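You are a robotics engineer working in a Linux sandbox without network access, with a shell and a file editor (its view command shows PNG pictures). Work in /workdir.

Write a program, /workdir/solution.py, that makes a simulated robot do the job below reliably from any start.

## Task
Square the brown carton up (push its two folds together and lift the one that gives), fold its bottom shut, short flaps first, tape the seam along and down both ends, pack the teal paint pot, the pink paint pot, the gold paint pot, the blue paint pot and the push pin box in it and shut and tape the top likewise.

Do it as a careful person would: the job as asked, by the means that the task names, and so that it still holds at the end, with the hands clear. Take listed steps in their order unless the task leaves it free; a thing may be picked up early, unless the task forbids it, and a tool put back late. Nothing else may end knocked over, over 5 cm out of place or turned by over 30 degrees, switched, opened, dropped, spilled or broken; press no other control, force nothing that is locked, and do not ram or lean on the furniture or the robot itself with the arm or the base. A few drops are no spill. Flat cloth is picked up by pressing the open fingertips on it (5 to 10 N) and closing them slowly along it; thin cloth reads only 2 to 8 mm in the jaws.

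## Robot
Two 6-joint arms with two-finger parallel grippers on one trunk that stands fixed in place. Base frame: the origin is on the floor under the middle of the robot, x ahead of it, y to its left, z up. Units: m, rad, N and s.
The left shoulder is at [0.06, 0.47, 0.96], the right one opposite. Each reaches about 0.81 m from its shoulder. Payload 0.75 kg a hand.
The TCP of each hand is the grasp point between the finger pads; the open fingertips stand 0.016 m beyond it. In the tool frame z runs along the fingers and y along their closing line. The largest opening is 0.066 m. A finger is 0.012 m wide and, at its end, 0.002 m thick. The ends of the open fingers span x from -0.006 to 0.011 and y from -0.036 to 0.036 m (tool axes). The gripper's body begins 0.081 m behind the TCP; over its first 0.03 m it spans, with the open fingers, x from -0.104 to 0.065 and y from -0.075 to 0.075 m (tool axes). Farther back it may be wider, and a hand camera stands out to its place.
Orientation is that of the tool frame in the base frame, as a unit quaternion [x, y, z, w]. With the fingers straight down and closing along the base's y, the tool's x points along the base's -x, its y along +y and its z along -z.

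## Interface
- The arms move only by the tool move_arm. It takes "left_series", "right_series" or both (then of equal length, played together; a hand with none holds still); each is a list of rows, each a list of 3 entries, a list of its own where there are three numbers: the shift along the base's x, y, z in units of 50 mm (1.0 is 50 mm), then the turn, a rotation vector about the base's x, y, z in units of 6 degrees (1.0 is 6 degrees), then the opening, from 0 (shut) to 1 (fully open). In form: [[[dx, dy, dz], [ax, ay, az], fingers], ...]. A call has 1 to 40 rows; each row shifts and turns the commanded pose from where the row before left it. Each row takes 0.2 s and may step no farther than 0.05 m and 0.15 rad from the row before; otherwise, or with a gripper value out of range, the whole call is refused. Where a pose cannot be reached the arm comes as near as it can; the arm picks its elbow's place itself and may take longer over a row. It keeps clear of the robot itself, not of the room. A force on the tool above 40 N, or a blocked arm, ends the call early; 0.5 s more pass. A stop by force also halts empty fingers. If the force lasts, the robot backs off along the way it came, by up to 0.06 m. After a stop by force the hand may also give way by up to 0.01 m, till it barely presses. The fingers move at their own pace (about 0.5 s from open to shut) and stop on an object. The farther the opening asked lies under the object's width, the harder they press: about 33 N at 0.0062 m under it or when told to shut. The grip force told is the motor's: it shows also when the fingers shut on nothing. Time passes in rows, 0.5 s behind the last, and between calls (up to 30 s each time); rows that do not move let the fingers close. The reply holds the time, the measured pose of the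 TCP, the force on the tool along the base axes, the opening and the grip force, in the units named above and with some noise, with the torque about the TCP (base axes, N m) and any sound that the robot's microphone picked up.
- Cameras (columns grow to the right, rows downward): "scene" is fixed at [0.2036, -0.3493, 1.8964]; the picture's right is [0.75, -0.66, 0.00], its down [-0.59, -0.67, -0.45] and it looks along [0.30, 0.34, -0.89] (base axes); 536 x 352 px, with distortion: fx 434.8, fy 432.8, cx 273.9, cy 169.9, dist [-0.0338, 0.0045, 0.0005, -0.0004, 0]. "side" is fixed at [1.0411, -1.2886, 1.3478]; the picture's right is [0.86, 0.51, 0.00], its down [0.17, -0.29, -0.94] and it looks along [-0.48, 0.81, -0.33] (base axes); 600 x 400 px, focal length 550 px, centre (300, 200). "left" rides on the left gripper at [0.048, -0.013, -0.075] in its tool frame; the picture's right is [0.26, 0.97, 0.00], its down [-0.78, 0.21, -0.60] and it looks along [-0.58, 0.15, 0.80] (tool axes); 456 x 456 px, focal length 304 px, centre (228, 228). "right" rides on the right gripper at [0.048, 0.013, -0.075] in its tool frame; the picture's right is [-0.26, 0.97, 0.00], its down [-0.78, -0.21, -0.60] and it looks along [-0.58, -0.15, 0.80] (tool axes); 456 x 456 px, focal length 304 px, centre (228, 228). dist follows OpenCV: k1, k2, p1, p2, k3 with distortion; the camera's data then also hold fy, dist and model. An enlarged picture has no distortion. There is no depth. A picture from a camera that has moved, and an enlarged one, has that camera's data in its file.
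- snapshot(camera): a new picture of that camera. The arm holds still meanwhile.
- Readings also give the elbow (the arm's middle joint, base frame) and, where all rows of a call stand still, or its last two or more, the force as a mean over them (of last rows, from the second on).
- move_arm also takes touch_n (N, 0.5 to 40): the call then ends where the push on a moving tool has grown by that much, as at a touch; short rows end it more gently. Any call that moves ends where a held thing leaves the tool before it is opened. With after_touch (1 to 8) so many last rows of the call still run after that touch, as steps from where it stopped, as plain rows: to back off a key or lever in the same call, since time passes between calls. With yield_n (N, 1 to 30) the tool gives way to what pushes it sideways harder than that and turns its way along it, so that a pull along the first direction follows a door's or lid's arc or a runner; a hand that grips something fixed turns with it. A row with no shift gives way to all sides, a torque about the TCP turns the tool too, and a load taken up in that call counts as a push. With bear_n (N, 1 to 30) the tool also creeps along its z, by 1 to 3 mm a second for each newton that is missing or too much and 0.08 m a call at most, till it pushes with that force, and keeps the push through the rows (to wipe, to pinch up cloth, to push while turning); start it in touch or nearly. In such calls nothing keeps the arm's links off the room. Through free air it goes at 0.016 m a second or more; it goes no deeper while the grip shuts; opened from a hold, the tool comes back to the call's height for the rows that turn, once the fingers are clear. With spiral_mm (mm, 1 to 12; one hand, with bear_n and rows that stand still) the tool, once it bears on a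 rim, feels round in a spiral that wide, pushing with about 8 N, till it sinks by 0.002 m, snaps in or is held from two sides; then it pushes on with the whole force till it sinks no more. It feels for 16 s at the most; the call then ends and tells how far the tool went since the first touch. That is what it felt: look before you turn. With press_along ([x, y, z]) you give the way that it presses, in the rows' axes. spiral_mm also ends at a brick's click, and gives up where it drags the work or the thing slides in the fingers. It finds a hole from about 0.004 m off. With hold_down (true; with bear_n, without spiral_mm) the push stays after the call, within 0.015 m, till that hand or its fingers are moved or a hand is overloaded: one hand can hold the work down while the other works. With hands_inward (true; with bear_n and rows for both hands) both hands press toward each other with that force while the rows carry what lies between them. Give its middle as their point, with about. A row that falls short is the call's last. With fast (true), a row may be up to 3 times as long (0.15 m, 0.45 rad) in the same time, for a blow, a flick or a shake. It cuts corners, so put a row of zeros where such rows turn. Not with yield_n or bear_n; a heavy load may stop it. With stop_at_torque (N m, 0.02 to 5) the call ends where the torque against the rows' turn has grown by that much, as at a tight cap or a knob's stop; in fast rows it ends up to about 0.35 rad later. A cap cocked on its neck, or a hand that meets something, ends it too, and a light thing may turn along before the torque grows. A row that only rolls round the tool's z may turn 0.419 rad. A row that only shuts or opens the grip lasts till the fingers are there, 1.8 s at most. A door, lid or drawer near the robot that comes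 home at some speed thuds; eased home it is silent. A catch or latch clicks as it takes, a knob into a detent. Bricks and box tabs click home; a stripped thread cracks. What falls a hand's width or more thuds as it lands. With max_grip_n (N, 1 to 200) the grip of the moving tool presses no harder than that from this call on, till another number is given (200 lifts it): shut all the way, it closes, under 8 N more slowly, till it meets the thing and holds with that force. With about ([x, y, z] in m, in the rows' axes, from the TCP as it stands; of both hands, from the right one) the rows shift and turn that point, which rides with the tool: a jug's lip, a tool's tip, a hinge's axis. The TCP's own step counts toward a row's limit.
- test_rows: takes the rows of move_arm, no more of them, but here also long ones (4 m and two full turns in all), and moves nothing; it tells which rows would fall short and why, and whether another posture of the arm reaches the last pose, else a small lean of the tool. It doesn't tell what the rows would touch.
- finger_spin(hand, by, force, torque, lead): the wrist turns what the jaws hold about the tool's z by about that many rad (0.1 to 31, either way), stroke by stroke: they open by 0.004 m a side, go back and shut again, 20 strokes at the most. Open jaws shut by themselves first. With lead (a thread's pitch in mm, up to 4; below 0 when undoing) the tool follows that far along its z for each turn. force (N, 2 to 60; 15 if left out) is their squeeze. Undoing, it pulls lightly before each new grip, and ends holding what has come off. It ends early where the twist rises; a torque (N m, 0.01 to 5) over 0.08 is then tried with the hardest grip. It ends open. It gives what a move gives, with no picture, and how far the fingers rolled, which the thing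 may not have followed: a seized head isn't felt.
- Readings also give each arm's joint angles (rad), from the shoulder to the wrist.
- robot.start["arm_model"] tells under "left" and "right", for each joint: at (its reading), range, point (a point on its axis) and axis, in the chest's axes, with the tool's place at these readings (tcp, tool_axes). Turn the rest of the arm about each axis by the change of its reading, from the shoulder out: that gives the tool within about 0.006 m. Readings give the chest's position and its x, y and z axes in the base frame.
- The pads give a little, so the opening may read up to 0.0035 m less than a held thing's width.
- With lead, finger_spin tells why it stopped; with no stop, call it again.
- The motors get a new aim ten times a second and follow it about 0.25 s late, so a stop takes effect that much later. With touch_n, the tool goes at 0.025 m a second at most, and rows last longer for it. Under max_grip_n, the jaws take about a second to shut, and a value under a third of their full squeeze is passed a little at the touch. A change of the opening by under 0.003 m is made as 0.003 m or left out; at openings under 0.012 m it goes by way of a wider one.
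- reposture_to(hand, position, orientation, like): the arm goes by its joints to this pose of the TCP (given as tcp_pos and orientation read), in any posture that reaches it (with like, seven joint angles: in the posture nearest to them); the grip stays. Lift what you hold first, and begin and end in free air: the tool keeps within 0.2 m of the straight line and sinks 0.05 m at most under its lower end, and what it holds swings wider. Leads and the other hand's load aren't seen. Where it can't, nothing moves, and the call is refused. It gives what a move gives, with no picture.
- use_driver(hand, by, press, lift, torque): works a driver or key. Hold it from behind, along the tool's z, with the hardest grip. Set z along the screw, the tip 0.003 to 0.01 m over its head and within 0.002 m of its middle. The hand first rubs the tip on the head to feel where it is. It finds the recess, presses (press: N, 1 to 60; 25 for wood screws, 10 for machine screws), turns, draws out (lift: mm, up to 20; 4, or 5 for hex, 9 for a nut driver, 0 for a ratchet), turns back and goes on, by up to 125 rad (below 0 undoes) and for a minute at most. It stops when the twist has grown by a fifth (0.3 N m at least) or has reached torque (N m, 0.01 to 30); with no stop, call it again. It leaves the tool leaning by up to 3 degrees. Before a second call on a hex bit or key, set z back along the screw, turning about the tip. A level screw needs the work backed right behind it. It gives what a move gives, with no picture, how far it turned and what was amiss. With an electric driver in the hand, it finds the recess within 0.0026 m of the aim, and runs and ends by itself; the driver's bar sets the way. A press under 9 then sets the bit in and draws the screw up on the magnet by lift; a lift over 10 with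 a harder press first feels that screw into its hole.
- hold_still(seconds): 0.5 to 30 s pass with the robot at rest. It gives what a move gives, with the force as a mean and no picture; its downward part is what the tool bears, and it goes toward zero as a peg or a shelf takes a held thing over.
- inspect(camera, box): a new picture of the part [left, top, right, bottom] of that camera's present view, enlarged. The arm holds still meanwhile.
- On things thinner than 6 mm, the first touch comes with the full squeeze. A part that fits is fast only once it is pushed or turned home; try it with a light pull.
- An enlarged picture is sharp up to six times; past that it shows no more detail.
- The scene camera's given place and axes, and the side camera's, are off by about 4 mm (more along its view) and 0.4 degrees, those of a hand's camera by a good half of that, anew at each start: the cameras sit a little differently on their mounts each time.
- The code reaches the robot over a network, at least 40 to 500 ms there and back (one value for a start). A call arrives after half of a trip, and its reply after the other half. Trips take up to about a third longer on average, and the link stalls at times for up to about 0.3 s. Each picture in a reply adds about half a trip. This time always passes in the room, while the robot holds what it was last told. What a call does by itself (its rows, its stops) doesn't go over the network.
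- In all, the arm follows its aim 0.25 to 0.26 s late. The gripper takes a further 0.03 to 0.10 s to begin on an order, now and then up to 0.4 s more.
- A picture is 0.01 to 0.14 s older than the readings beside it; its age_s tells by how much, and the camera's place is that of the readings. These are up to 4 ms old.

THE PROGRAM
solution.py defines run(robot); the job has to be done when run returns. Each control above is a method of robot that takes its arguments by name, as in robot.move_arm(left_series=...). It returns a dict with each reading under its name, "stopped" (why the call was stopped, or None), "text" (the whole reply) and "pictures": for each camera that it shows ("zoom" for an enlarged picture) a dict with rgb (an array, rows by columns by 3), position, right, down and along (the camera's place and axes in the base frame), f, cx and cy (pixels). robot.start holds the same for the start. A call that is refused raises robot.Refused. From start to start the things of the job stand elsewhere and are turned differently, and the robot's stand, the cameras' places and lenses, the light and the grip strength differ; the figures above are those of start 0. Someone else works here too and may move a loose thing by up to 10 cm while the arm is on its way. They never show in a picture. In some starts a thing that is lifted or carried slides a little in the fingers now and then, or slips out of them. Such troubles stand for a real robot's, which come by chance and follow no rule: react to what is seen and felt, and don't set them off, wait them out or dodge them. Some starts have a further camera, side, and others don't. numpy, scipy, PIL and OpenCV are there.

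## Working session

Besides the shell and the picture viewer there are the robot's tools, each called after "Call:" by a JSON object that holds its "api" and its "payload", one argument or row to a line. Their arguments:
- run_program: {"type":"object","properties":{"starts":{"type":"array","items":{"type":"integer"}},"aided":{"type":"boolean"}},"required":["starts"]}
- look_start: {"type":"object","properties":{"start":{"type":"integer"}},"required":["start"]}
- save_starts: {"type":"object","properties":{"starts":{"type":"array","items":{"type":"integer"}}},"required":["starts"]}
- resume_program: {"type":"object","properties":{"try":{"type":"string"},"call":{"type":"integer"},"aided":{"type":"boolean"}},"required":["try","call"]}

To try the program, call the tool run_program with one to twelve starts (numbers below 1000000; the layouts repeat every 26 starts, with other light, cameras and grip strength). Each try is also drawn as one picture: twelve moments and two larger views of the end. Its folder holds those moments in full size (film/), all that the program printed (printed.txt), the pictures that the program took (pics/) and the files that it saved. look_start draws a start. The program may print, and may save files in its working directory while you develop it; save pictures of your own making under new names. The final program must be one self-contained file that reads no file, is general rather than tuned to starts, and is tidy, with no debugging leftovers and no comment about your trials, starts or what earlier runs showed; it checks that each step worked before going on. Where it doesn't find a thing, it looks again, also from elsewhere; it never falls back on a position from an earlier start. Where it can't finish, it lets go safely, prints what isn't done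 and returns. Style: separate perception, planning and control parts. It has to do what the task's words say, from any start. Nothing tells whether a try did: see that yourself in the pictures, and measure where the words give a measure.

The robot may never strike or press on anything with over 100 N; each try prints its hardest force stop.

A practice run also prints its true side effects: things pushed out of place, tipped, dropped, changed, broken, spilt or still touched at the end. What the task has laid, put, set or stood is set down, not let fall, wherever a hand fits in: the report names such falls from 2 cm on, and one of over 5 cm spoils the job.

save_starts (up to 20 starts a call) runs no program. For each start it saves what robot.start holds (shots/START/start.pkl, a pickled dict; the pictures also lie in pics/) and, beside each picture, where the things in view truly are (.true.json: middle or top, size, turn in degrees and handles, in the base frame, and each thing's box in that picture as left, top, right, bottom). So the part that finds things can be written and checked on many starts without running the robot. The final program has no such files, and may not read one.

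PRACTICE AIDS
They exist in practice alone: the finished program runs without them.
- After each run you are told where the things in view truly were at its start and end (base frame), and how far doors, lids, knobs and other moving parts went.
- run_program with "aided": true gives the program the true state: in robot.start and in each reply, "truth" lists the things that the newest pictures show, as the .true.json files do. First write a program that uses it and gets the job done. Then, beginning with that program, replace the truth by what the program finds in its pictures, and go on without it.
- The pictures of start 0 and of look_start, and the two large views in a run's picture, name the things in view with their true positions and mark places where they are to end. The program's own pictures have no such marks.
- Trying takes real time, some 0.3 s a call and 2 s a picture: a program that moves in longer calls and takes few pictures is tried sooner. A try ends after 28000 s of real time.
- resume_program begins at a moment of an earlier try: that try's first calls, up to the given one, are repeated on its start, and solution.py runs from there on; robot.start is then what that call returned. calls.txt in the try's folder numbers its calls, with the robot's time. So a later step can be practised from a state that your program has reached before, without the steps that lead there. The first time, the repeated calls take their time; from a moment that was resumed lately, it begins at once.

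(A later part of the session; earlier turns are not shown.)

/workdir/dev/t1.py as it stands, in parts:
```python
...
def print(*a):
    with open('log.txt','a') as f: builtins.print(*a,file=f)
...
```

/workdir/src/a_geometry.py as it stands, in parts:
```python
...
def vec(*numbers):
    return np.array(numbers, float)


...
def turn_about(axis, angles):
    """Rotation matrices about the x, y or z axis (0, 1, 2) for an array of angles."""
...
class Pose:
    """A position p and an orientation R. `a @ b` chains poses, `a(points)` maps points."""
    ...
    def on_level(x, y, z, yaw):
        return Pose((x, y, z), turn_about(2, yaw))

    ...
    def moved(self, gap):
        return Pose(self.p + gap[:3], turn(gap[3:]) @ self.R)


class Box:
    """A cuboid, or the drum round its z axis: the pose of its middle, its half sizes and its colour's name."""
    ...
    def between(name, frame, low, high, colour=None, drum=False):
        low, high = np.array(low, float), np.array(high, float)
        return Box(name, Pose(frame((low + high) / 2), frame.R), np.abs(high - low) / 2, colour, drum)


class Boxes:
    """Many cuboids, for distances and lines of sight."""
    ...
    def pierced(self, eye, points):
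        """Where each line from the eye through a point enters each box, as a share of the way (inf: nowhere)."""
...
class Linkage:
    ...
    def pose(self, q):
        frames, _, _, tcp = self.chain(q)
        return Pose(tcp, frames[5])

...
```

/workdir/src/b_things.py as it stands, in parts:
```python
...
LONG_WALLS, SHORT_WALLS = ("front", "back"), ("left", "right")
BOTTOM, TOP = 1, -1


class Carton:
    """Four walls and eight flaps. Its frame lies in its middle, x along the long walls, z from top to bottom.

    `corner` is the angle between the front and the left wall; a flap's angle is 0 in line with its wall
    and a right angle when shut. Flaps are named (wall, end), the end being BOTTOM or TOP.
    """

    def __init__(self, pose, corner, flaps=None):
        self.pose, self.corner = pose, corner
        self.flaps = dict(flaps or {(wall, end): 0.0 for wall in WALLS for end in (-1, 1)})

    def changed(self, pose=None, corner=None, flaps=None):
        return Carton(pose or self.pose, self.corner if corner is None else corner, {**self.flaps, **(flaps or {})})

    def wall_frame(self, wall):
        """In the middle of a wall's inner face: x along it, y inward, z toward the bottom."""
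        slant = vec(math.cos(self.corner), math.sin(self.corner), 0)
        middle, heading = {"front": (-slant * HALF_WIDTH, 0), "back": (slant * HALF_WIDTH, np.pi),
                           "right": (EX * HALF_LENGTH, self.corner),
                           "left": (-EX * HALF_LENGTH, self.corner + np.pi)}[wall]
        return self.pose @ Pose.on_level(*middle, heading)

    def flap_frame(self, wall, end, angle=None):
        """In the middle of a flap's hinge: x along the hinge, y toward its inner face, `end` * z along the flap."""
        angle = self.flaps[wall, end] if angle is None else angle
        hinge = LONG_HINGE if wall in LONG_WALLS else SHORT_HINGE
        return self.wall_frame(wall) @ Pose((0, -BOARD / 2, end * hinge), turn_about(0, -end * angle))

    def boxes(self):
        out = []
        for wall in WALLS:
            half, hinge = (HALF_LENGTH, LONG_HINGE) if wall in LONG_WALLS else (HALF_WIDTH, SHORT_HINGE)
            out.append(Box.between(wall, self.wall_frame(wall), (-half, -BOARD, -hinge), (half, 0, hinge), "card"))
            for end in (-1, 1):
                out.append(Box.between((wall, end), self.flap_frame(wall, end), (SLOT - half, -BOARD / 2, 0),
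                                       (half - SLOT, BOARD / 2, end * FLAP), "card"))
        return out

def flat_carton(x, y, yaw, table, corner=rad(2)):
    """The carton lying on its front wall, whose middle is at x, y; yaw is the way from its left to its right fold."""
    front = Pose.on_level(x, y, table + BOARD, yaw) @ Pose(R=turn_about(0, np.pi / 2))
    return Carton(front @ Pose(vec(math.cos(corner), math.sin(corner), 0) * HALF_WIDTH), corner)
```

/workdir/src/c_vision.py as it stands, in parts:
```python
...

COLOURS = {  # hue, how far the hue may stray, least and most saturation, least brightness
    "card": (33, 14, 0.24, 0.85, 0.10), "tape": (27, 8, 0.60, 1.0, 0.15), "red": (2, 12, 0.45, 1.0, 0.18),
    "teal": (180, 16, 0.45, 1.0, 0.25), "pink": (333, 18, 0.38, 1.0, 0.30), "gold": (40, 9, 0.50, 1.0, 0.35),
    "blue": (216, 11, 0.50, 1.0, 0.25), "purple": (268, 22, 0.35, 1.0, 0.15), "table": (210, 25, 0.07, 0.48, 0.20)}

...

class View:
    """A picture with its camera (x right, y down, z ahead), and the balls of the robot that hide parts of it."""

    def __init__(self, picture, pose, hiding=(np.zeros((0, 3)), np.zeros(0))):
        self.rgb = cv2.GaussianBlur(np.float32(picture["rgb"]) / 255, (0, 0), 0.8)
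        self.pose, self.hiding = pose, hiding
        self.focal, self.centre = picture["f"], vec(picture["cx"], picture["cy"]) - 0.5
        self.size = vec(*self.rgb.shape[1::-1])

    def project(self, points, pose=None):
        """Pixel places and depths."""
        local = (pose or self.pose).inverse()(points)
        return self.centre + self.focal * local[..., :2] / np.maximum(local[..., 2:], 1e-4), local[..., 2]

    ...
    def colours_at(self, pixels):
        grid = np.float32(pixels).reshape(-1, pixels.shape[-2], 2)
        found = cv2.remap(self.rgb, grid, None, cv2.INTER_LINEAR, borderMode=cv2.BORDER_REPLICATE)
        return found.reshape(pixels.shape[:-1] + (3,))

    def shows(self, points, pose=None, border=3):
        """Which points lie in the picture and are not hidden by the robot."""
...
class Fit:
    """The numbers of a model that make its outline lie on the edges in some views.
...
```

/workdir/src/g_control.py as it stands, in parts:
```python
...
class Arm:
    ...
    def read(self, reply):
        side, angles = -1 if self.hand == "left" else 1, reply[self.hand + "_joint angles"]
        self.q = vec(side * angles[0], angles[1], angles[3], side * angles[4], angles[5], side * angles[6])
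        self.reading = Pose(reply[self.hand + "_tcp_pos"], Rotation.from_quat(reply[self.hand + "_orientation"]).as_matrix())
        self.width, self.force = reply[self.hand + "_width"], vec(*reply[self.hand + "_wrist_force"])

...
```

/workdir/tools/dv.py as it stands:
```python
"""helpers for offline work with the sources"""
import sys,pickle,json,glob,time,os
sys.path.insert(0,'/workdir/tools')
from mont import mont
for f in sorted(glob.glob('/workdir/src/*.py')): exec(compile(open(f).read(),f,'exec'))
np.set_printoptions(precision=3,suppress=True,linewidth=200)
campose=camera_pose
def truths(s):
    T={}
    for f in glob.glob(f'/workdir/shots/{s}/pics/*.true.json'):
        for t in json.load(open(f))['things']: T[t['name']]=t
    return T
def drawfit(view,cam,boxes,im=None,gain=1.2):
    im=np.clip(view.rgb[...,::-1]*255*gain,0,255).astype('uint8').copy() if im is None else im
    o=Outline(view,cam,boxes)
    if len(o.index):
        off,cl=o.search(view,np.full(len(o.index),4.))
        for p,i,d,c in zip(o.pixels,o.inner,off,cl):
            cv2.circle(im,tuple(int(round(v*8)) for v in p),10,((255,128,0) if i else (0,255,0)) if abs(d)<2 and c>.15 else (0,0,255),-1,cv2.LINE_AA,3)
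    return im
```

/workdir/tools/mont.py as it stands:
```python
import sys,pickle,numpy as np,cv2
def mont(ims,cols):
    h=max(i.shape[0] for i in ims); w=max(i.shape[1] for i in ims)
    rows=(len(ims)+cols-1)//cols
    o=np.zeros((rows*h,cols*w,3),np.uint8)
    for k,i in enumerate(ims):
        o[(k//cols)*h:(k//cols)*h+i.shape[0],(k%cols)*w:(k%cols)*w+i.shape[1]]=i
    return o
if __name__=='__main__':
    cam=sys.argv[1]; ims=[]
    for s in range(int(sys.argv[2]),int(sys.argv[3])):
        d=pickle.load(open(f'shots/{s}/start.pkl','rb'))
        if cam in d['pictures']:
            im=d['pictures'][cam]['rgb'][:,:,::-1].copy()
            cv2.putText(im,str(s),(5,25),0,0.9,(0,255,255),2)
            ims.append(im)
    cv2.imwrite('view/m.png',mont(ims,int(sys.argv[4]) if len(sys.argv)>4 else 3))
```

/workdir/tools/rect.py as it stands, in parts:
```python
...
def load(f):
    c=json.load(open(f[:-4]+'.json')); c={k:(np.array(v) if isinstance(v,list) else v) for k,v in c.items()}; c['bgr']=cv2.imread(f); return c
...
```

View /workdir/view/m.png

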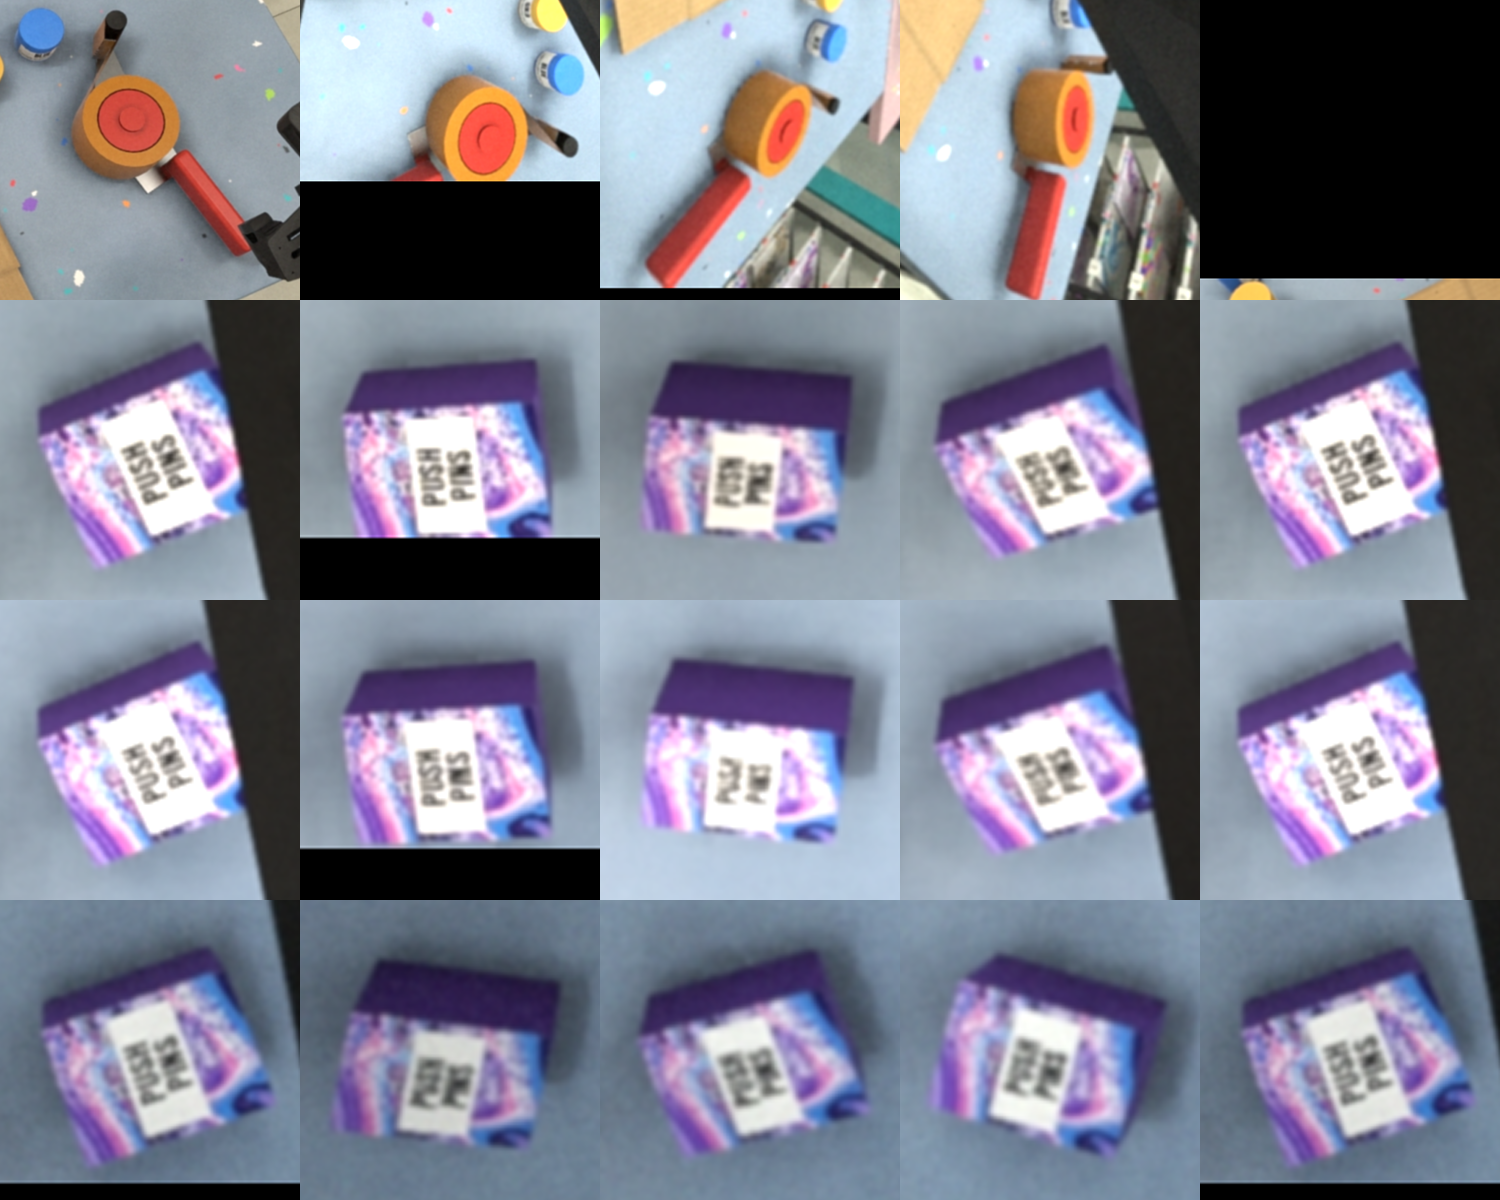

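```bash
cd /workdir; python3 - <<'E'
import re
s=open('src/b_things.py').read()
s=s.replace('''BOTTOM, TOP = 1, -1


class Carton:
''','''BOTTOM, TOP = 1, -1

POTS = ("teal paint pot", "pink paint pot", "gold paint pot", "blue paint pot")
PINS, GUN, LEAFLET, CARTON = "push pin box", "tape gun", "leaflet", "carton"
ITEMS = POTS + (PINS,)
GUN_MIDDLE, ROLLER, ROLLER_RADIUS = 0.029, vec(0.1415, -0.0505, 0), 0.012
LEAN = Pose(R=turn_about(1, 0.342))


def drum(x, y, radius, low, high, colour=None):
    return Box.between(None, Pose(), (x - radius, y - radius, low), (x + radius, y + radius, high), colour, True)


def cuboid(low, high, colour=None, frame=Pose()):
    return Box.between(None, frame, low, high, colour)


SHAPES = {name: [drum(0, 0, 0.0255, 0.027, 0.0395, name.split()[0]), drum(0, 0, 0.024, 0, 0.027)] for name in POTS}
SHAPES[PINS] = [cuboid((-0.025, -0.0375, 0), (0.025, 0.0375, 0.034), "marbled")]
SHAPES[GUN] = [cuboid((-0.154, -0.030, -0.016), (-0.0226, -0.008, 0.016), "red"),
               drum(0.0373, 0.0102, 0.0525, -0.023, 0.025, "tape"), drum(0.0373, 0.0102, 0.034, 0.024, 0.028, "red"),
               drum(*ROLLER[:2], ROLLER_RADIUS, -0.025, 0.025), cuboid((-0.025, -0.055, -GUN_MIDDLE), (0.14, 0.0, -0.025))]
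SHAPES[LEAFLET] = [cuboid((0, -0.21, 0), (0.002, 0.21, 0.283), "print", LEAN),
                   cuboid((0.004, -0.21, 0), (0.07, 0.21, 0.25), None, LEAN), cuboid((0.095, -0.21, 0), (0.193, 0.21, 0.25))]


class Thing:
    """A loose thing of one of the known shapes."""

    def __init__(self, name, pose):
        self.name, self.pose = name, pose

    def changed(self, pose):
        return Thing(self.name, pose)

    def slid(self, x, y, angle):
        return self.changed(self.pose.moved(vec(x, y, 0, 0, 0, angle)))

    def boxes(self):
        return [Box(self.name, self.pose @ part.pose, part.half, part.colour, part.drum) for part in SHAPES[self.name]]


class Carton(Thing):
''')
s=s.replace('''        self.pose, self.corner = pose, corner
''','''        super().__init__(CARTON, pose)
        self.corner = corner
''')
s+='''

def as_delivered(name, table):
    """A thing in the state in which it awaits the robot, put at the origin."""
    if name == CARTON:
        return flat_carton(0, 0, rad(-90), table)
    return Thing(name, Pose((0, 0, table + GUN_MIDDLE * (name == GUN))))
'''
open('src/b_things.py','w').write(s)

s=open('src/c_vision.py').read()
a=s.index('COLOURS = {'); b=s.index('class View:')
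s=s[:a]+'''COLOURS = {  # one or more ranges of: hue, how far it may stray, least and most saturation, least brightness
    "card": [(33, 14, 0.24, 0.85, 0.10)], "tape": [(31, 12, 0.55, 1.0, 0.15)], "red": [(2, 12, 0.45, 1.0, 0.18)],
    "teal": [(180, 16, 0.45, 1.0, 0.25)], "pink": [(330, 22, 0.33, 1.0, 0.30)], "gold": [(47, 13, 0.52, 1.0, 0.35)],
    "blue": [(213, 14, 0.52, 1.0, 0.25)], "table": [(210, 25, 0.10, 0.50, 0.15)],
    "marbled": [(280, 46, 0.14, 1.0, 0.12), (215, 20, 0.55, 1.0, 0.2)],
    "print": [(35, 30, 0.0, 0.9, 0.15), (0, 200, -1, 0.13, 0.2)]}


def likeness(rgb, colour):
    """How much pixels (RGB, 0 to 1) look like a named colour, from 0 to 1."""
    hsv = cv2.cvtColor(np.float32(rgb).reshape(-1, 1, 3), cv2.COLOR_RGB2HSV).reshape(rgb.shape)
    best = np.zeros(rgb.shape[:-1], np.float32)
    for hue, stray, palest, deepest, darkest in COLOURS[colour]:
        off = np.abs((hsv[..., 0] - hue + 180) % 360 - 180)
        margins = ((stray - off) / 6, (hsv[..., 1] - palest) / 0.08, (deepest - hsv[..., 1]) / 0.08 + (deepest == 1),
                   (hsv[..., 2] - darkest) / 0.05)
        best = np.maximum(best, np.minimum.reduce(margins) + 0.5)
    return np.minimum(best, 1)


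'''+s[b:]
s=s.replace('''        found = cv2.remap(self.rgb, grid, None, cv2.INTER_LINEAR, borderMode=cv2.BORDER_REPLICATE)
        return found.reshape(pixels.shape[:-1] + (3,))
''','''        return cv2.remap(self.rgb, grid, None, cv2.INTER_LINEAR).reshape(pixels.shape[:-1] + (3,))
''')
open('src/c_vision.py','w').write(s)
E
cat > src/d_finding.py <<'E'


# ======================================================================================
# Perception: finding and measuring things
# ======================================================================================

def level_grid(low, high, z, cell):
    x, y = np.meshgrid(*(np.arange(a, b + cell / 2, cell) for a, b in zip(low, high)), indexing="ij")
    return np.stack([x, y, np.full_like(x, z)], -1)


def locate(view, thing, low, high, angles):
    """Slides and turns a thing to where, between two corners, it best matches a picture. Gives it and the match (to 1)."""
    middle = (vec(*low) + high) / 2
    for _ in range(2):
        thing = thing.slid(*(middle - thing.pose.p[:2]), 0)
        boxes = Boxes(thing.boxes())
        z = (boxes.p[:, 2] + (np.abs(boxes.R[:, 2]) * boxes.half).sum(1)).mean()
        size = (np.linalg.norm(boxes.p - thing.pose.p, axis=1) + np.linalg.norm(boxes.half, axis=1)).max()
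        cell = max(0.003, size / 45)
        edge = cell * math.ceil(size / cell + 6)
        patch, field = level_grid(middle - edge, middle + edge, z, cell), level_grid(vec(*low) - edge, edge + vec(*high), z, cell)
        rgb = view.colours_at(view.project(field)[0])
        likes = {colour: likeness(rgb, colour) for colour in {box.colour for box in boxes.list} - {None}}
        trials = []
        for angle in angles:
            boxes = Boxes(thing.slid(0, 0, angle).boxes())
            hits = boxes.pierced(view.pose.p, patch)
            anything = np.isfinite(hits.min(-1))
            match = 0
            for colour, like in likes.items():
                inside = anything & np.array([box.colour == colour for box in boxes.list])[hits.argmin(-1)]
                rim = (cv2.dilate(np.uint8(inside), np.ones((9, 9), np.uint8)) > 0) & ~anything
                stencil = np.float32(inside / max(inside.sum(), 1) - rim / max(rim.sum(), 1))
                match = match + cv2.matchTemplate(like, stencil, cv2.TM_CCORR) / len(likes)
            trials.append((match.max(), angle, low + cell * vec(*np.unravel_index(match.argmax(), match.shape))))
        match, angle, place = max(trials, key=lambda trial: trial[0])
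        thing = thing.slid(*(place - middle), angle)
        middle, low, high, angles = place, place - 0.03, place + 0.03, (0, -0.04, 0.04)[:len(angles)]
    return thing, float(match)


def measure(views, thing, around, pose_spread, corner=0.0, flaps=None):
    """Fits a thing to pictures. The spreads tell how far its pose (six numbers), corner and flaps may be off.

    Gives the thing and its Fit. The boxes `around` may hide parts of it.
    """
    flaps = flaps or {}
    spread = np.r_[pose_spread, corner, list(flaps.values())]
    free = spread > 0
    plain = [Box(box.name, box.pose, box.half, None, box.drum) for box in around]

    def varied(x):
        change = np.zeros(len(spread))
        change[free] = x
        if not free[6:].any():
            return thing.changed(thing.pose.moved(change[:6]))
        return thing.changed(thing.pose.moved(change[:6]), thing.corner + change[6],
                             {flap: thing.flaps[flap] + by for flap, by in zip(flaps, change[7:])})

    fit = Fit(views, lambda x: (Boxes(varied(x).boxes() + plain), [view.pose for view in views]), np.zeros(free.sum()), spread[free])
    return varied(fit.x), fit


def on_table(shift, angle):
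    """The spread of the pose of a thing that stands on the table."""
    return vec(shift, shift, 0, 0, 0, angle)
E
cat > tools/find1.py <<'E'
exec(open('/workdir/tools/dv.py').read())
def startview(s):
    st=pickle.load(open(f'shots/{s}/start.pkl','rb')); P=dict(st['pictures']['scene'])
    K=np.array([[P['f'],0,P['cx']-.5],[0,P.get('fy',P['f']),P['cy']-.5],[0,0,1]])
    if 'dist' in P:
        K2=K.copy(); K2[1,1]=P['f']; P['rgb']=cv2.undistort(P['rgb'],K,np.array(P['dist'],float),None,K2)
    return View(P,campose(P))
if __name__=='__main__':
  ims=[]
  TN={GUN:'red tape gun',LEAFLET:'carton leaflet',CARTON:'brown carton'}
  for s in range(int(sys.argv[1]),int(sys.argv[2])):
    v=startview(s); T=truths(s); line=f'{s:2d} '; im=None; t0=time.time()
    for n in (CARTON,GUN,LEAFLET)+ITEMS:
        ang={CARTON:np.radians(np.arange(-45,46,5)),GUN:np.radians(np.arange(-180,180,10)),LEAFLET:np.radians(np.arange(-12,13,3)),PINS:np.radians(np.arange(0,180,12))}.get(n,(0,))
        th,m=locate(v,as_delivered(n,.74),(.22,-.65),(.85,.65),ang)
        t=T.get(TN.get(n,n)); e=''
        if n!=LEAFLET:
            th,f=measure([v],th,[],on_table(.008,.1*(n not in POTS))); e=f'/{f.share:.1f}'
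        p=th.wall_frame('front').p if n==CARTON else th.pose((.0965,0,0)) if n==LEAFLET else th.pose.p
        line+=f'{n[:4]} {m:.2f}{e} '+(f'{np.linalg.norm(p[:2]-t["centre"][:2])*1e3:3.0f}' if t else '  -')+' | '
        im=drawfit(v,v.pose,Boxes(th.boxes()),im)
    print(line,round(time.time()-t0,1)); ims.append(im)
  cv2.imwrite('view/m.png',mont(ims[:12],3))
E
python3 tools/find1.py 0 32
```

```text
 0 cart 0.97/1.0   - | tape 0.62/0.7  74 | leaf 0.83  13 | teal 0.96/0.8   7 | pink 0.92/0.8   6 | gold 0.66/0.9   7 | blue 0.93/0.9   5 | push 0.64/0.9   6 |  1.0
 1 cart 0.95/1.0   8 | tape 0.80/0.9   - | leaf 0.87   - | teal 0.93/0.9  10 | pink 0.90/0.8  11 | gold 0.55/1.0  10 | blue 0.92/1.0   5 | push 0.51/0.5   7 |  0.9
 2 cart 0.81/0.8   6 | tape 0.81/1.0   - | leaf 0.27   - | teal 0.90/0.9   8 | pink 0.93/1.0   7 | gold 0.74/1.0   5 | blue 0.76/0.9   5 | push 0.40/0.1  29 |  0.9
 3 cart 0.83/0.8   - | tape 0.77/0.9   - | leaf 0.92   - | teal 0.94/1.0  14 | pink 0.95/1.0  13 | gold 0.60/1.0  13 | blue 0.90/1.0  15 | push 0.43/0.4 686 |  0.9
 4 cart 0.90/0.8  11 | tape 0.77/0.8   - | leaf 0.87   - | teal 0.94/1.0  10 | pink 0.40/0.4  10 | gold 0.49/0.7  10 | blue 0.90/0.7   8 | push 0.39/0.4 695 |  0.9
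 5 cart 0.96/1.0   6 | tape 0.86/0.9   4 | leaf 0.40   - | teal 0.89/1.0   8 | pink 0.95/0.8  10 | gold 0.77/0.9   6 | blue 0.80/1.0   6 | push 0.51/0.8   7 |  1.0
 6 cart 0.90/1.0   2 | tape 0.16/0.4   4 | leaf 0.87   8 | teal 0.87/1.0   4 | pink 0.82/1.0   4 | gold 0.15/0.1   8 | blue 0.91/1.0   2 | push 0.65/0.5 237 |  1.0
 7 cart 0.82/0.8   5 | tape 0.82/0.9   - | leaf 0.42   - | teal 0.90/0.9  11 | pink 0.92/1.0   7 | gold 0.69/0.8   7 | blue 0.79/1.0   8 | push 0.50/0.8  13 |  1.0
 8 cart 0.96/1.0   3 | tape 0.71/0.9   3 | leaf 0.80  29 | teal 0.91/0.7   8 | pink 0.19/0.0  21 | gold 0.70/0.8   8 | blue 0.86/0.9   6 | push 0.58/0.8   7 |  1.0
 9 cart 0.70/0.8  12 | tape 0.81/0.9   - | leaf 0.87   - | teal 0.93/0.9  13 | pink 0.68/0.1   4 | gold 0.62/0.9  13 | blue 0.90/0.9  14 | push 0.58/0.8  12 |  1.0
10 cart 0.66/0.8   - | tape 0.68/0.8   - | leaf 0.87   - | teal 0.93/1.0   7 | pink 0.91/1.0   8 | gold 0.36/0.9  10 | blue 0.94/1.0  11 | push 0.44/0.4 679 |  1.0
11 cart 0.91/0.9   6 | tape 0.61/0.7   - | leaf 0.59   - | teal 0.91/0.9   6 | pink 0.93/0.9   6 | gold 0.75/0.9   5 | blue 0.79/0.9   4 | push 0.45/0.7   8 |  1.0
12 cart 0.95/1.0   5 | tape 0.76/1.0   5 | leaf 0.65   - | teal 0.92/0.9   8 | pink 0.82/0.7   9 | gold 0.71/1.0   6 | blue 0.79/1.0   6 | push 0.46/0.1  18 |  1.1
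13 cart 0.74/0.8   7 | tape 0.61/0.7   - | leaf 0.87   - | teal 0.94/0.9  10 | pink 0.72/0.6   5 | gold 0.65/1.0   6 | blue 0.89/0.9   5 | push 0.41/0.4 710 |  1.0
14 cart 0.86/0.9  13 | tape 0.56/0.8   - | leaf 0.89   - | teal 0.96/1.0  12 | pink 0.97/1.0  13 | gold 0.67/0.9  11 | blue 0.86/0.8  12 | push 0.52/0.4  11 |  1.0
15 cart 0.75/0.7   7 | tape 0.73/0.9   - | leaf 0.87   - | teal 0.95/1.0   7 | pink 0.94/1.0   7 | gold 0.70/0.9   9 | blue 0.89/0.9  10 | push 0.42/0.5 676 |  1.1
16 cart 0.71/0.7   9 | tape 0.70/0.8  10 | leaf 0.87   - | teal 0.94/1.0   7 | pink 0.94/1.0   7 | gold 0.56/0.9  10 | blue 0.89/0.8  11 | push 0.50/0.7   5 |  1.0
17 cart 0.92/1.0   7 | tape 0.41/0.4   7 | leaf 0.77   - | teal 0.94/1.0   7 | pink 0.95/1.0   8 | gold 0.62/1.0   7 | blue 0.72/1.0   7 | push 0.58/0.8   6 |  1.0
18 cart 0.94/1.0   - | tape 0.48/0.7   - | leaf 0.92   - | teal 0.95/1.0   8 | pink 0.94/1.0   8 | gold 0.64/1.0  10 | blue 0.80/0.9  10 | push 0.47/0.7   6 |  1.0
19 cart 0.65/0.8   9 | tape 0.66/0.8   - | leaf 0.77   - | teal 0.94/0.9   9 | pink 0.94/0.8  10 | gold 0.73/1.0   8 | blue 0.87/1.0   8 | push 0.59/0.8  10 |  1.0
20 cart 0.80/0.8   5 | tape 0.80/1.0   6 | leaf 0.29   - | teal 0.92/1.0   5 | pink 0.96/1.0   5 | gold 0.77/1.0   6 | blue 0.78/0.8   6 | push 0.34/0.4 675 |  1.0
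21 cart 0.76/0.8  13 | tape 0.78/0.9   - | leaf 0.75   - | teal 0.94/1.0  13 | pink 0.02/0.1 182 | gold 0.72/1.0  16 | blue 0.84/1.0  17 | push 0.37/0.3 692 |  1.0
22 cart 0.83/0.8   2 | tape 0.54/0.7   - | leaf 0.87   - | teal 0.94/1.0   3 | pink 0.94/1.0   3 | gold 0.68/0.9   3 | blue 0.85/0.8   3 | push 0.48/0.5   4 |  0.9
23 cart 0.95/1.0   4 | tape 0.58/0.8   - | leaf 0.94   - | teal 0.93/1.0   3 | pink 0.94/1.0   3 | gold 0.65/0.8   2 | blue 0.86/0.8   3 | push 0.51/0.7   4 |  0.9
24 cart 0.64/0.8   - | tape 0.68/0.8   - | leaf 0.86   - | teal 0.92/1.0   1 | pink 0.90/0.9   5 | gold 0.51/1.0   1 | blue 0.94/0.9   1 | push 0.45/0.4 669 |  1.0
25 cart 0.72/0.7   1 | tape 0.68/0.8   1 | leaf 0.84   - | teal 0.93/1.0   5 | pink 0.93/1.0   1 | gold 0.51/0.9   1 | blue 0.92/0.9   6 | push 0.53/0.5   4 |  0.9
26 cart 0.88/0.9   9 | tape 0.21/0.4   8 | leaf 0.90   - | teal 0.90/1.0  11 | pink 0.86/1.0  13 | gold 0.23/0.9   9 | blue 0.94/1.0   8 | push 0.60/0.5 119 |  0.9
27 cart 0.97/1.0   2 | tape 0.79/0.9   1 | leaf 0.86   - | teal 0.93/0.9   3 | pink 0.93/0.8   3 | gold 0.67/1.0   2 | blue 0.86/1.0   2 | push 0.55/0.7   5 |  1.0
28 cart 0.93/1.0   - | tape 0.81/1.0   - | leaf 0.57   - | teal 0.89/0.8  15 | pink 0.94/1.0  14 | gold 0.75/0.9  13 | blue 0.81/0.8  13 | push 0.37/0.4 569 |  1.0
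29 cart 0.81/0.9   8 | tape 0.77/0.8   - | leaf 0.89   - | teal 0.94/0.9   8 | pink 0.92/0.8   8 | gold 0.63/1.0  10 | blue 0.92/0.9  14 | push 0.43/0.2 681 |  1.0
30 cart 0.76/0.8   9 | tape 0.78/0.9   - | leaf 0.84   - | teal 0.92/1.0   8 | pink 0.90/0.9  10 | gold 0.64/1.0   7 | blue 0.84/1.0   8 | push 0.46/0.7   7 |  1.0
31 cart 0.64/0.8   9 | tape 0.79/0.9   - | leaf 0.73   - | teal 0.92/0.9   6 | pink 0.96/0.8  10 | gold 0.76/1.0  10 | blue 0.85/0.9  10 | push 0.38/0.3 676 |  1.0
```

View /workdir/view/m.png

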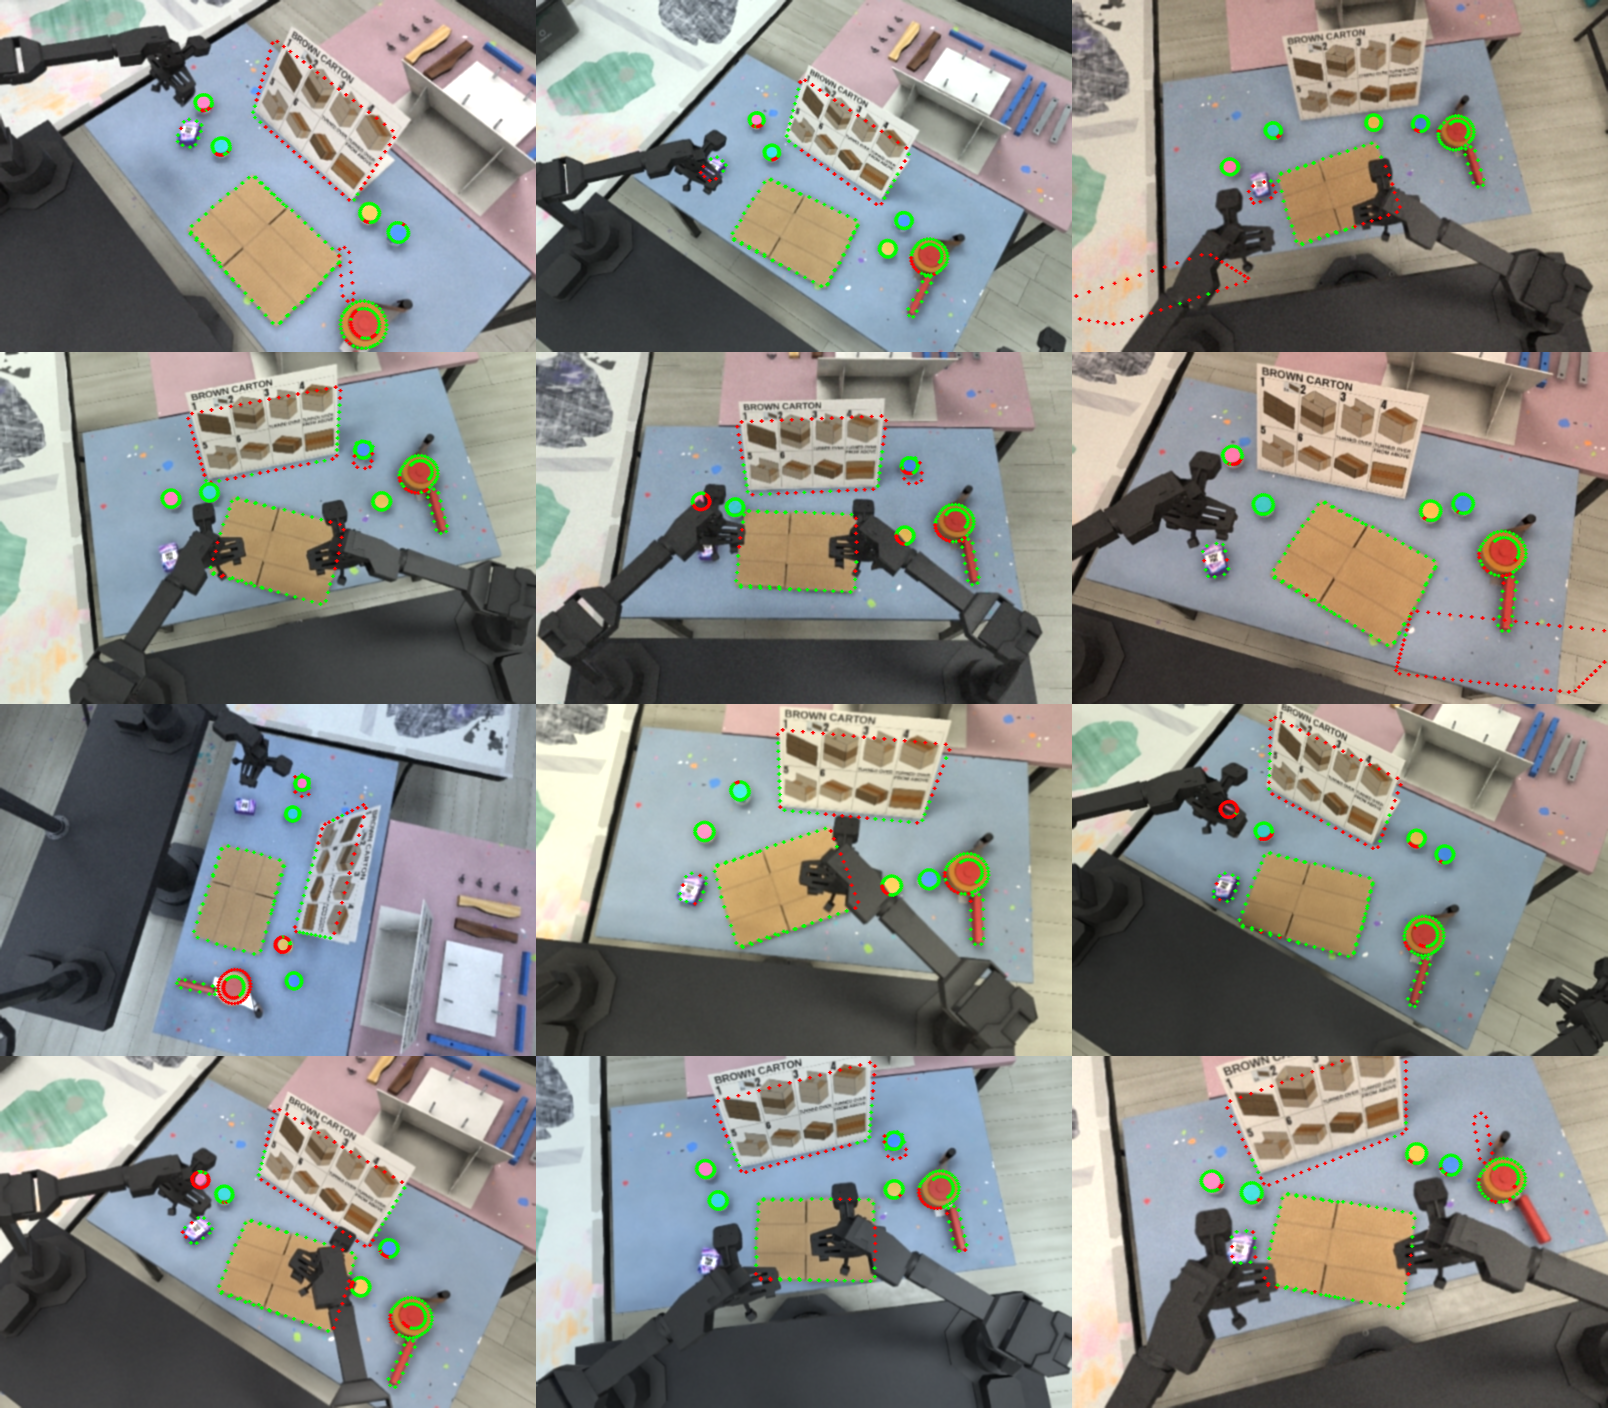

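```bash
cd /workdir; cat > tools/col1.py <<'E'
exec(open('/workdir/tools/find1.py').read().split("if __name__")[0])
def hsv(c): return cv2.cvtColor(np.float32(c).reshape(-1,1,3),cv2.COLOR_RGB2HSV).reshape(-1,3)
def tablecol(v):
    g=level_grid((.3,-.5),(.7,.5),.74,.01); ok=v.shows(g); c=v.colours_at(v.project(g)[0])[ok]
    if len(c)<50: return None
    h=hsv(c); k=(abs(h[:,0]-210)<40)&(h[:,1]>.04)&(h[:,1]<.55)&(h[:,2]>.25)
    return np.median(c[k],0) if k.sum()>40 else None
TC=[]
for s in range(32):
    v=startview(s); t=tablecol(v); TC.append(t)
print(np.median(TC,0),hsv(np.array(TC)).min(0),hsv(np.array(TC)).max(0))
ref=np.median(TC,0); S={}; ims=[]
for s in range(32):
    v=startview(s); raw=v.rgb.copy(); v.rgb=np.float32(v.rgb*ref/TC[s]); ims.append(cv2.resize(np.clip(v.rgb[...,::-1]*255,0,255).astype('uint8'),(400,264)))
    vr=startview(s)
    for n in POTS+(GUN,CARTON,LEAFLET):
        ang={CARTON:np.radians(np.arange(-45,46,5)),GUN:np.radians(np.arange(-30,40,5)),LEAFLET:np.radians(np.arange(-6,7,3))}.get(n,(0,))
        th,m=locate(v,as_delivered(n,.74),(.3,-.55),(.85,.55),ang)
        if m<.3: print(s,n,m); continue
        pts={'':[(0,0,.04)]} if n in POTS else {'handle':[(x,-.019,.016) for x in (-.13,-.1,-.05)],'roll':[(.0373+.043*math.cos(a),.0102+.043*math.sin(a),.025) for a in range(6)],'hub':[(.0373,.03,.028)]} if n==GUN else {'':[(x,0,0.02) for x in (-.1,0,.1)]} if n==CARTON else {'':[LEAN((0,y,.015)) for y in (-.15,0,.15)]}
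        for k,p in pts.items():
            px=v.project(th.pose(np.array(p)))[0]; S.setdefault(n+k,[]).append(np.r_[np.median(hsv(v.colours_at(px)),0),np.median(hsv(vr.colours_at(px)),0)])
for k,a in S.items():
    a=np.array(a); 
    if 'hub' in k or 'handle' in k: a[:,[0,3]]=(a[:,[0,3]]+180)%360-180
    print(k); print(np.percentile(a,[0,10,50,90,100],axis=0).round(2))
cv2.imwrite('view/m.png',mont(ims[:16],4))
E
python3 tools/col1.py
```

```text
[0.505 0.563 0.636] [198.194   0.085   0.538] [222.291   0.338   0.733]
8 pink paint pot 0.2057279497385025
21 pink paint pot 0.034344449639320374
teal paint pot
[[182.88   0.67   0.73 176.89   0.65   0.64]
 [183.12   0.69   0.74 178.12   0.67   0.66]
 [183.47   0.7    0.75 181.27   0.69   0.75]
 [183.86   0.7    0.76 186.09   0.72   0.79]
 [183.97   0.72   0.76 190.58   0.77   0.86]]
pink paint pot
[[327.04   0.46   0.69 323.01   0.46   0.62]
 [332.93   0.5    0.88 328.32   0.49   0.83]
 [334.68   0.54   0.95 335.98   0.52   0.94]
 [335.85   0.55   0.97 340.35   0.55   1.  ]
 [336.62   0.56   1.   341.63   0.57   1.  ]]
gold paint pot
[[38.71  0.57  0.78 36.07  0.52  0.72]
 [39.08  0.58  0.79 38.28  0.57  0.75]
 [39.71  0.62  0.82 40.71  0.61  0.81]
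 [40.65  0.63  0.84 43.61  0.66  0.87]
 [41.36  0.64  0.86 44.29  0.68  0.93]]
blue paint pot
[[215.34   0.62   0.78 212.51   0.61   0.68]
 [215.39   0.64   0.8  213.85   0.62   0.72]
 [216.01   0.67   0.82 215.19   0.67   0.81]
 [216.87   0.68   0.84 216.1    0.7    0.88]
 [217.07   0.69   0.84 218.66   0.71   0.93]]
tape gunhandle
[[ 0.    0.    0.   -3.58  0.    0.  ]
 [ 2.36  0.21  0.36  0.47  0.22  0.36]
 [ 2.77  0.59  0.69  3.96  0.61  0.67]
 [ 3.33  0.66  0.72  5.62  0.67  0.74]
 [ 7.62  0.67  0.76 26.14  0.72  0.81]]
tape gunroll
[[22.36  0.39  0.61 22.38  0.27  0.57]
 [24.4   0.47  0.63 24.32  0.49  0.61]
 [28.78  0.71  0.66 29.55  0.71  0.66]
 [29.9   0.74  0.68 30.77  0.75  0.72]
 [30.89  0.75  0.8  31.31  0.78  0.76]]
tape gunhub
[[ 2.19  0.5   0.62 -4.52  0.44  0.58]
 [ 2.47  0.53  0.64  1.48  0.55  0.61]
 [ 3.03  0.68  0.67  3.82  0.69  0.67]
 [ 3.59  0.73  0.69  4.59  0.73  0.71]
 [ 3.79  0.74  0.74  5.47  0.78  0.76]]
carton
[[ 29.69   0.04   0.18  30.08   0.1    0.19]
 [ 31.5    0.37   0.55  31.87   0.31   0.51]
 [ 32.56   0.43   0.62  34.61   0.44   0.62]
 [ 34.35   0.44   0.64  37.32   0.48   0.66]
 [ 34.74   0.45   0.65 202.11   0.51   0.73]]
leaflet
[[ 32.31   0.02   0.51  23.55   0.02   0.45]
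 [ 34.12   0.04   0.55  46.28   0.04   0.51]
 [211.94   0.07   0.58 199.21   0.07   0.59]
 [215.23   0.17   0.64 213.45   0.2    0.67]
 [219.64   0.22   0.67 221.02   0.35   0.69]]
```

View /workdir/view/m.png

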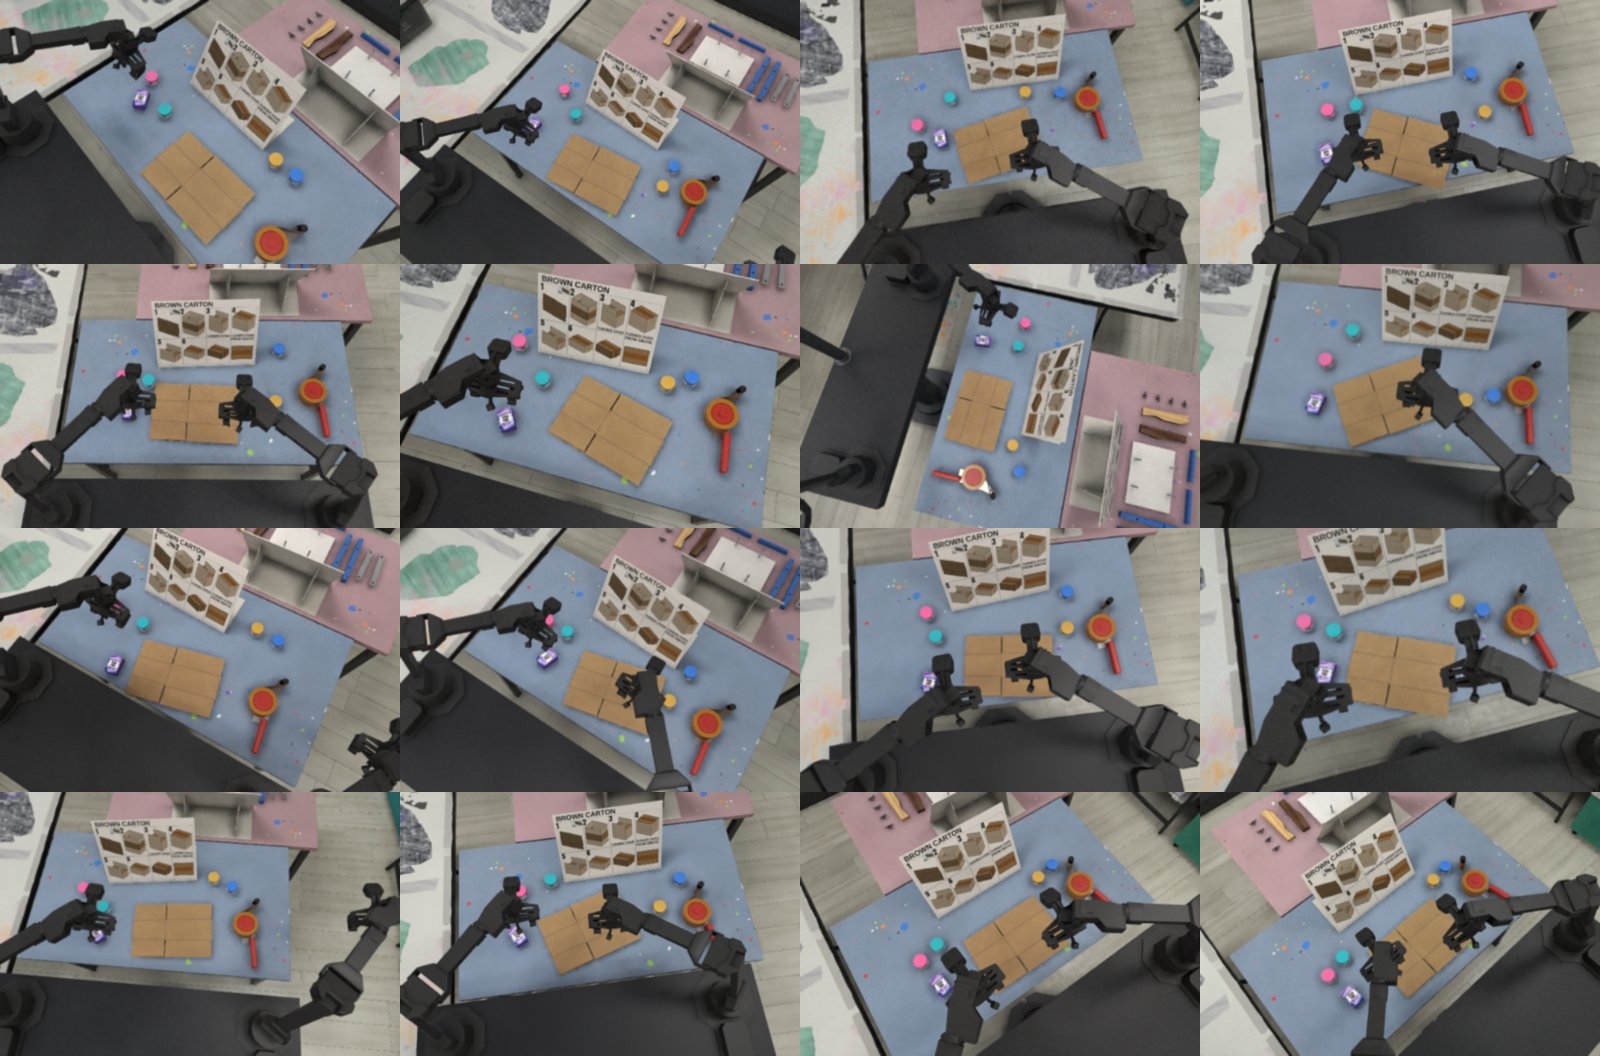

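```bash
cd /workdir; python3 - <<'E'
s=open('src/c_vision.py').read()
a=s.index('COLOURS = {'); b=s.index('def likeness')
s=s[:a]+'''TABLE_RGB = vec(0.505, 0.563, 0.636)
COLOURS = {  # one or more ranges of: hue, how far it may stray, least and most saturation, least brightness
    "card": [(33, 14, 0.24, 0.85, 0.10)], "tape": [(29, 12, 0.53, 1.0, 0.15)], "red": [(2, 12, 0.42, 1.0, 0.18)],
    "teal": [(183, 16, 0.45, 1.0, 0.25)], "pink": [(330, 20, 0.33, 1.0, 0.30)], "gold": [(47, 13, 0.50, 1.0, 0.35)],
    "blue": [(214, 14, 0.47, 1.0, 0.25)], "table": [(213, 25, 0.11, 0.42, 0.15)], "purple": [(275, 38, 0.14, 1.0, 0.12)],
    "print": [(35, 30, 0.0, 0.9, 0.15), (0, 200, -1, 0.11, 0.25)]}


'''+s[b:]
s=s.replace('''    def __init__(self, picture, pose, hiding=(np.zeros((0, 3)), np.zeros(0))):
        self.rgb = cv2.GaussianBlur(np.float32(picture["rgb"]) / 255, (0, 0), 0.8)
''','''    def __init__(self, picture, pose, hiding=(np.zeros((0, 3)), np.zeros(0)), gain=1.0):
        self.rgb = cv2.GaussianBlur(np.float32(picture["rgb"] / 255 * gain), (0, 0), 0.8)
''')
open('src/c_vision.py','w').write(s)
s=open('src/b_things.py').read()
s=s.replace('"marbled"','"purple"')
open('src/b_things.py','w').write(s)
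s=open('src/d_finding.py').read()
s=s.replace('''def locate(''','''def white_balance(view, table):
    """The gains that give the table top its true colour in a camera's pictures."""
    points = level_grid((0.3, -0.5), (0.7, 0.5), table, 0.01)
    rgb = view.colours_at(view.project(points)[0])
    hue, saturation, brightness = np.moveaxis(cv2.cvtColor(rgb, cv2.COLOR_RGB2HSV), -1, 0)
    bluish = view.shows(points) & (np.abs(hue - 210) < 40) & (saturation > 0.04) & (saturation < 0.55) & (brightness > 0.25)
    return TABLE_RGB / np.median(rgb[bluish], 0) if bluish.sum() > 40 else np.ones(3)


def locate(''')
open('src/d_finding.py','w').write(s)
s=open('tools/find1.py').read()
s=s.replace("return View(P,campose(P))","return View(P,campose(P),gain=white_balance(View(P,campose(P)),.74))")
open('tools/find1.py','w').write(s)
E
cat > tools/leaf1.py <<'E'
exec(open('/workdir/tools/find1.py').read().split("if __name__")[0])
ims=[]
for s in (0,1,3,5,6,9,12,14):
    v=startview(s); T=truths(s); th,m=locate(v,as_delivered(LEAFLET,.74),(.5,-.2),(.85,.3),np.radians(np.arange(-6,7,2)))
    def build(x): return [Box.between('f',Pose.on_level(x[0],x[1],.74,x[2])@Pose(R=turn_about(1,x[3])),(0,-.21,0),(.002,.21,x[4]),'print')]
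    f=Fit([v],lambda x:(Boxes(build(x)),[v.pose]),[*th.pose.p[:2],th.pose.yaw,.4,.3],[.02,.02,.05,.15,.03],10)
    print(s,round(m,2),th.pose.p,f.x,round(f.share,2),f.x[4]*np.array([math.sin(f.x[3]),math.cos(f.x[3])]),T.get('carton leaflet',{}).get('centre'))
    ims.append(drawfit(v,v.pose,Boxes(build(f.x))))
cv2.imwrite('view/m.png',mont(ims,3))
E
python3 tools/leaf1.py
```

```text
0 0.81 [0.685 0.083 0.74 ] [0.69  0.079 0.021 0.481 0.309] 0.68 [0.143 0.274] [0.788, 0.076, 0.873]
1 0.89 [0.705 0.024 0.74 ] [ 0.714  0.03  -0.036  0.446  0.306] 0.71 [0.132 0.276] None
3 0.93 [0.685 0.014 0.74 ] [0.684 0.007 0.008 0.461 0.305] 0.69 [0.135 0.273] None
5 0.81 [0.666 0.063 0.74 ] [0.675 0.072 0.052 0.45  0.313] 0.79 [0.136 0.282] None
6 0.92 [0.705 0.054 0.74 ] [ 0.707  0.053 -0.003  0.498  0.31 ] 0.94 [0.148 0.272] [0.801, 0.055, 0.873]
9 0.9 [ 0.656 -0.025  0.74 ] [ 0.662 -0.019 -0.059  0.491  0.308] 0.85 [0.145 0.271] None
12 0.83 [0.666 0.044 0.74 ] [0.669 0.046 0.109 0.435 0.307] 0.67 [0.13  0.278] None
14 0.87 [ 0.695 -0.034  0.74 ] [ 0.702 -0.043 -0.009  0.501  0.304] 0.76 [0.146 0.266] None
```

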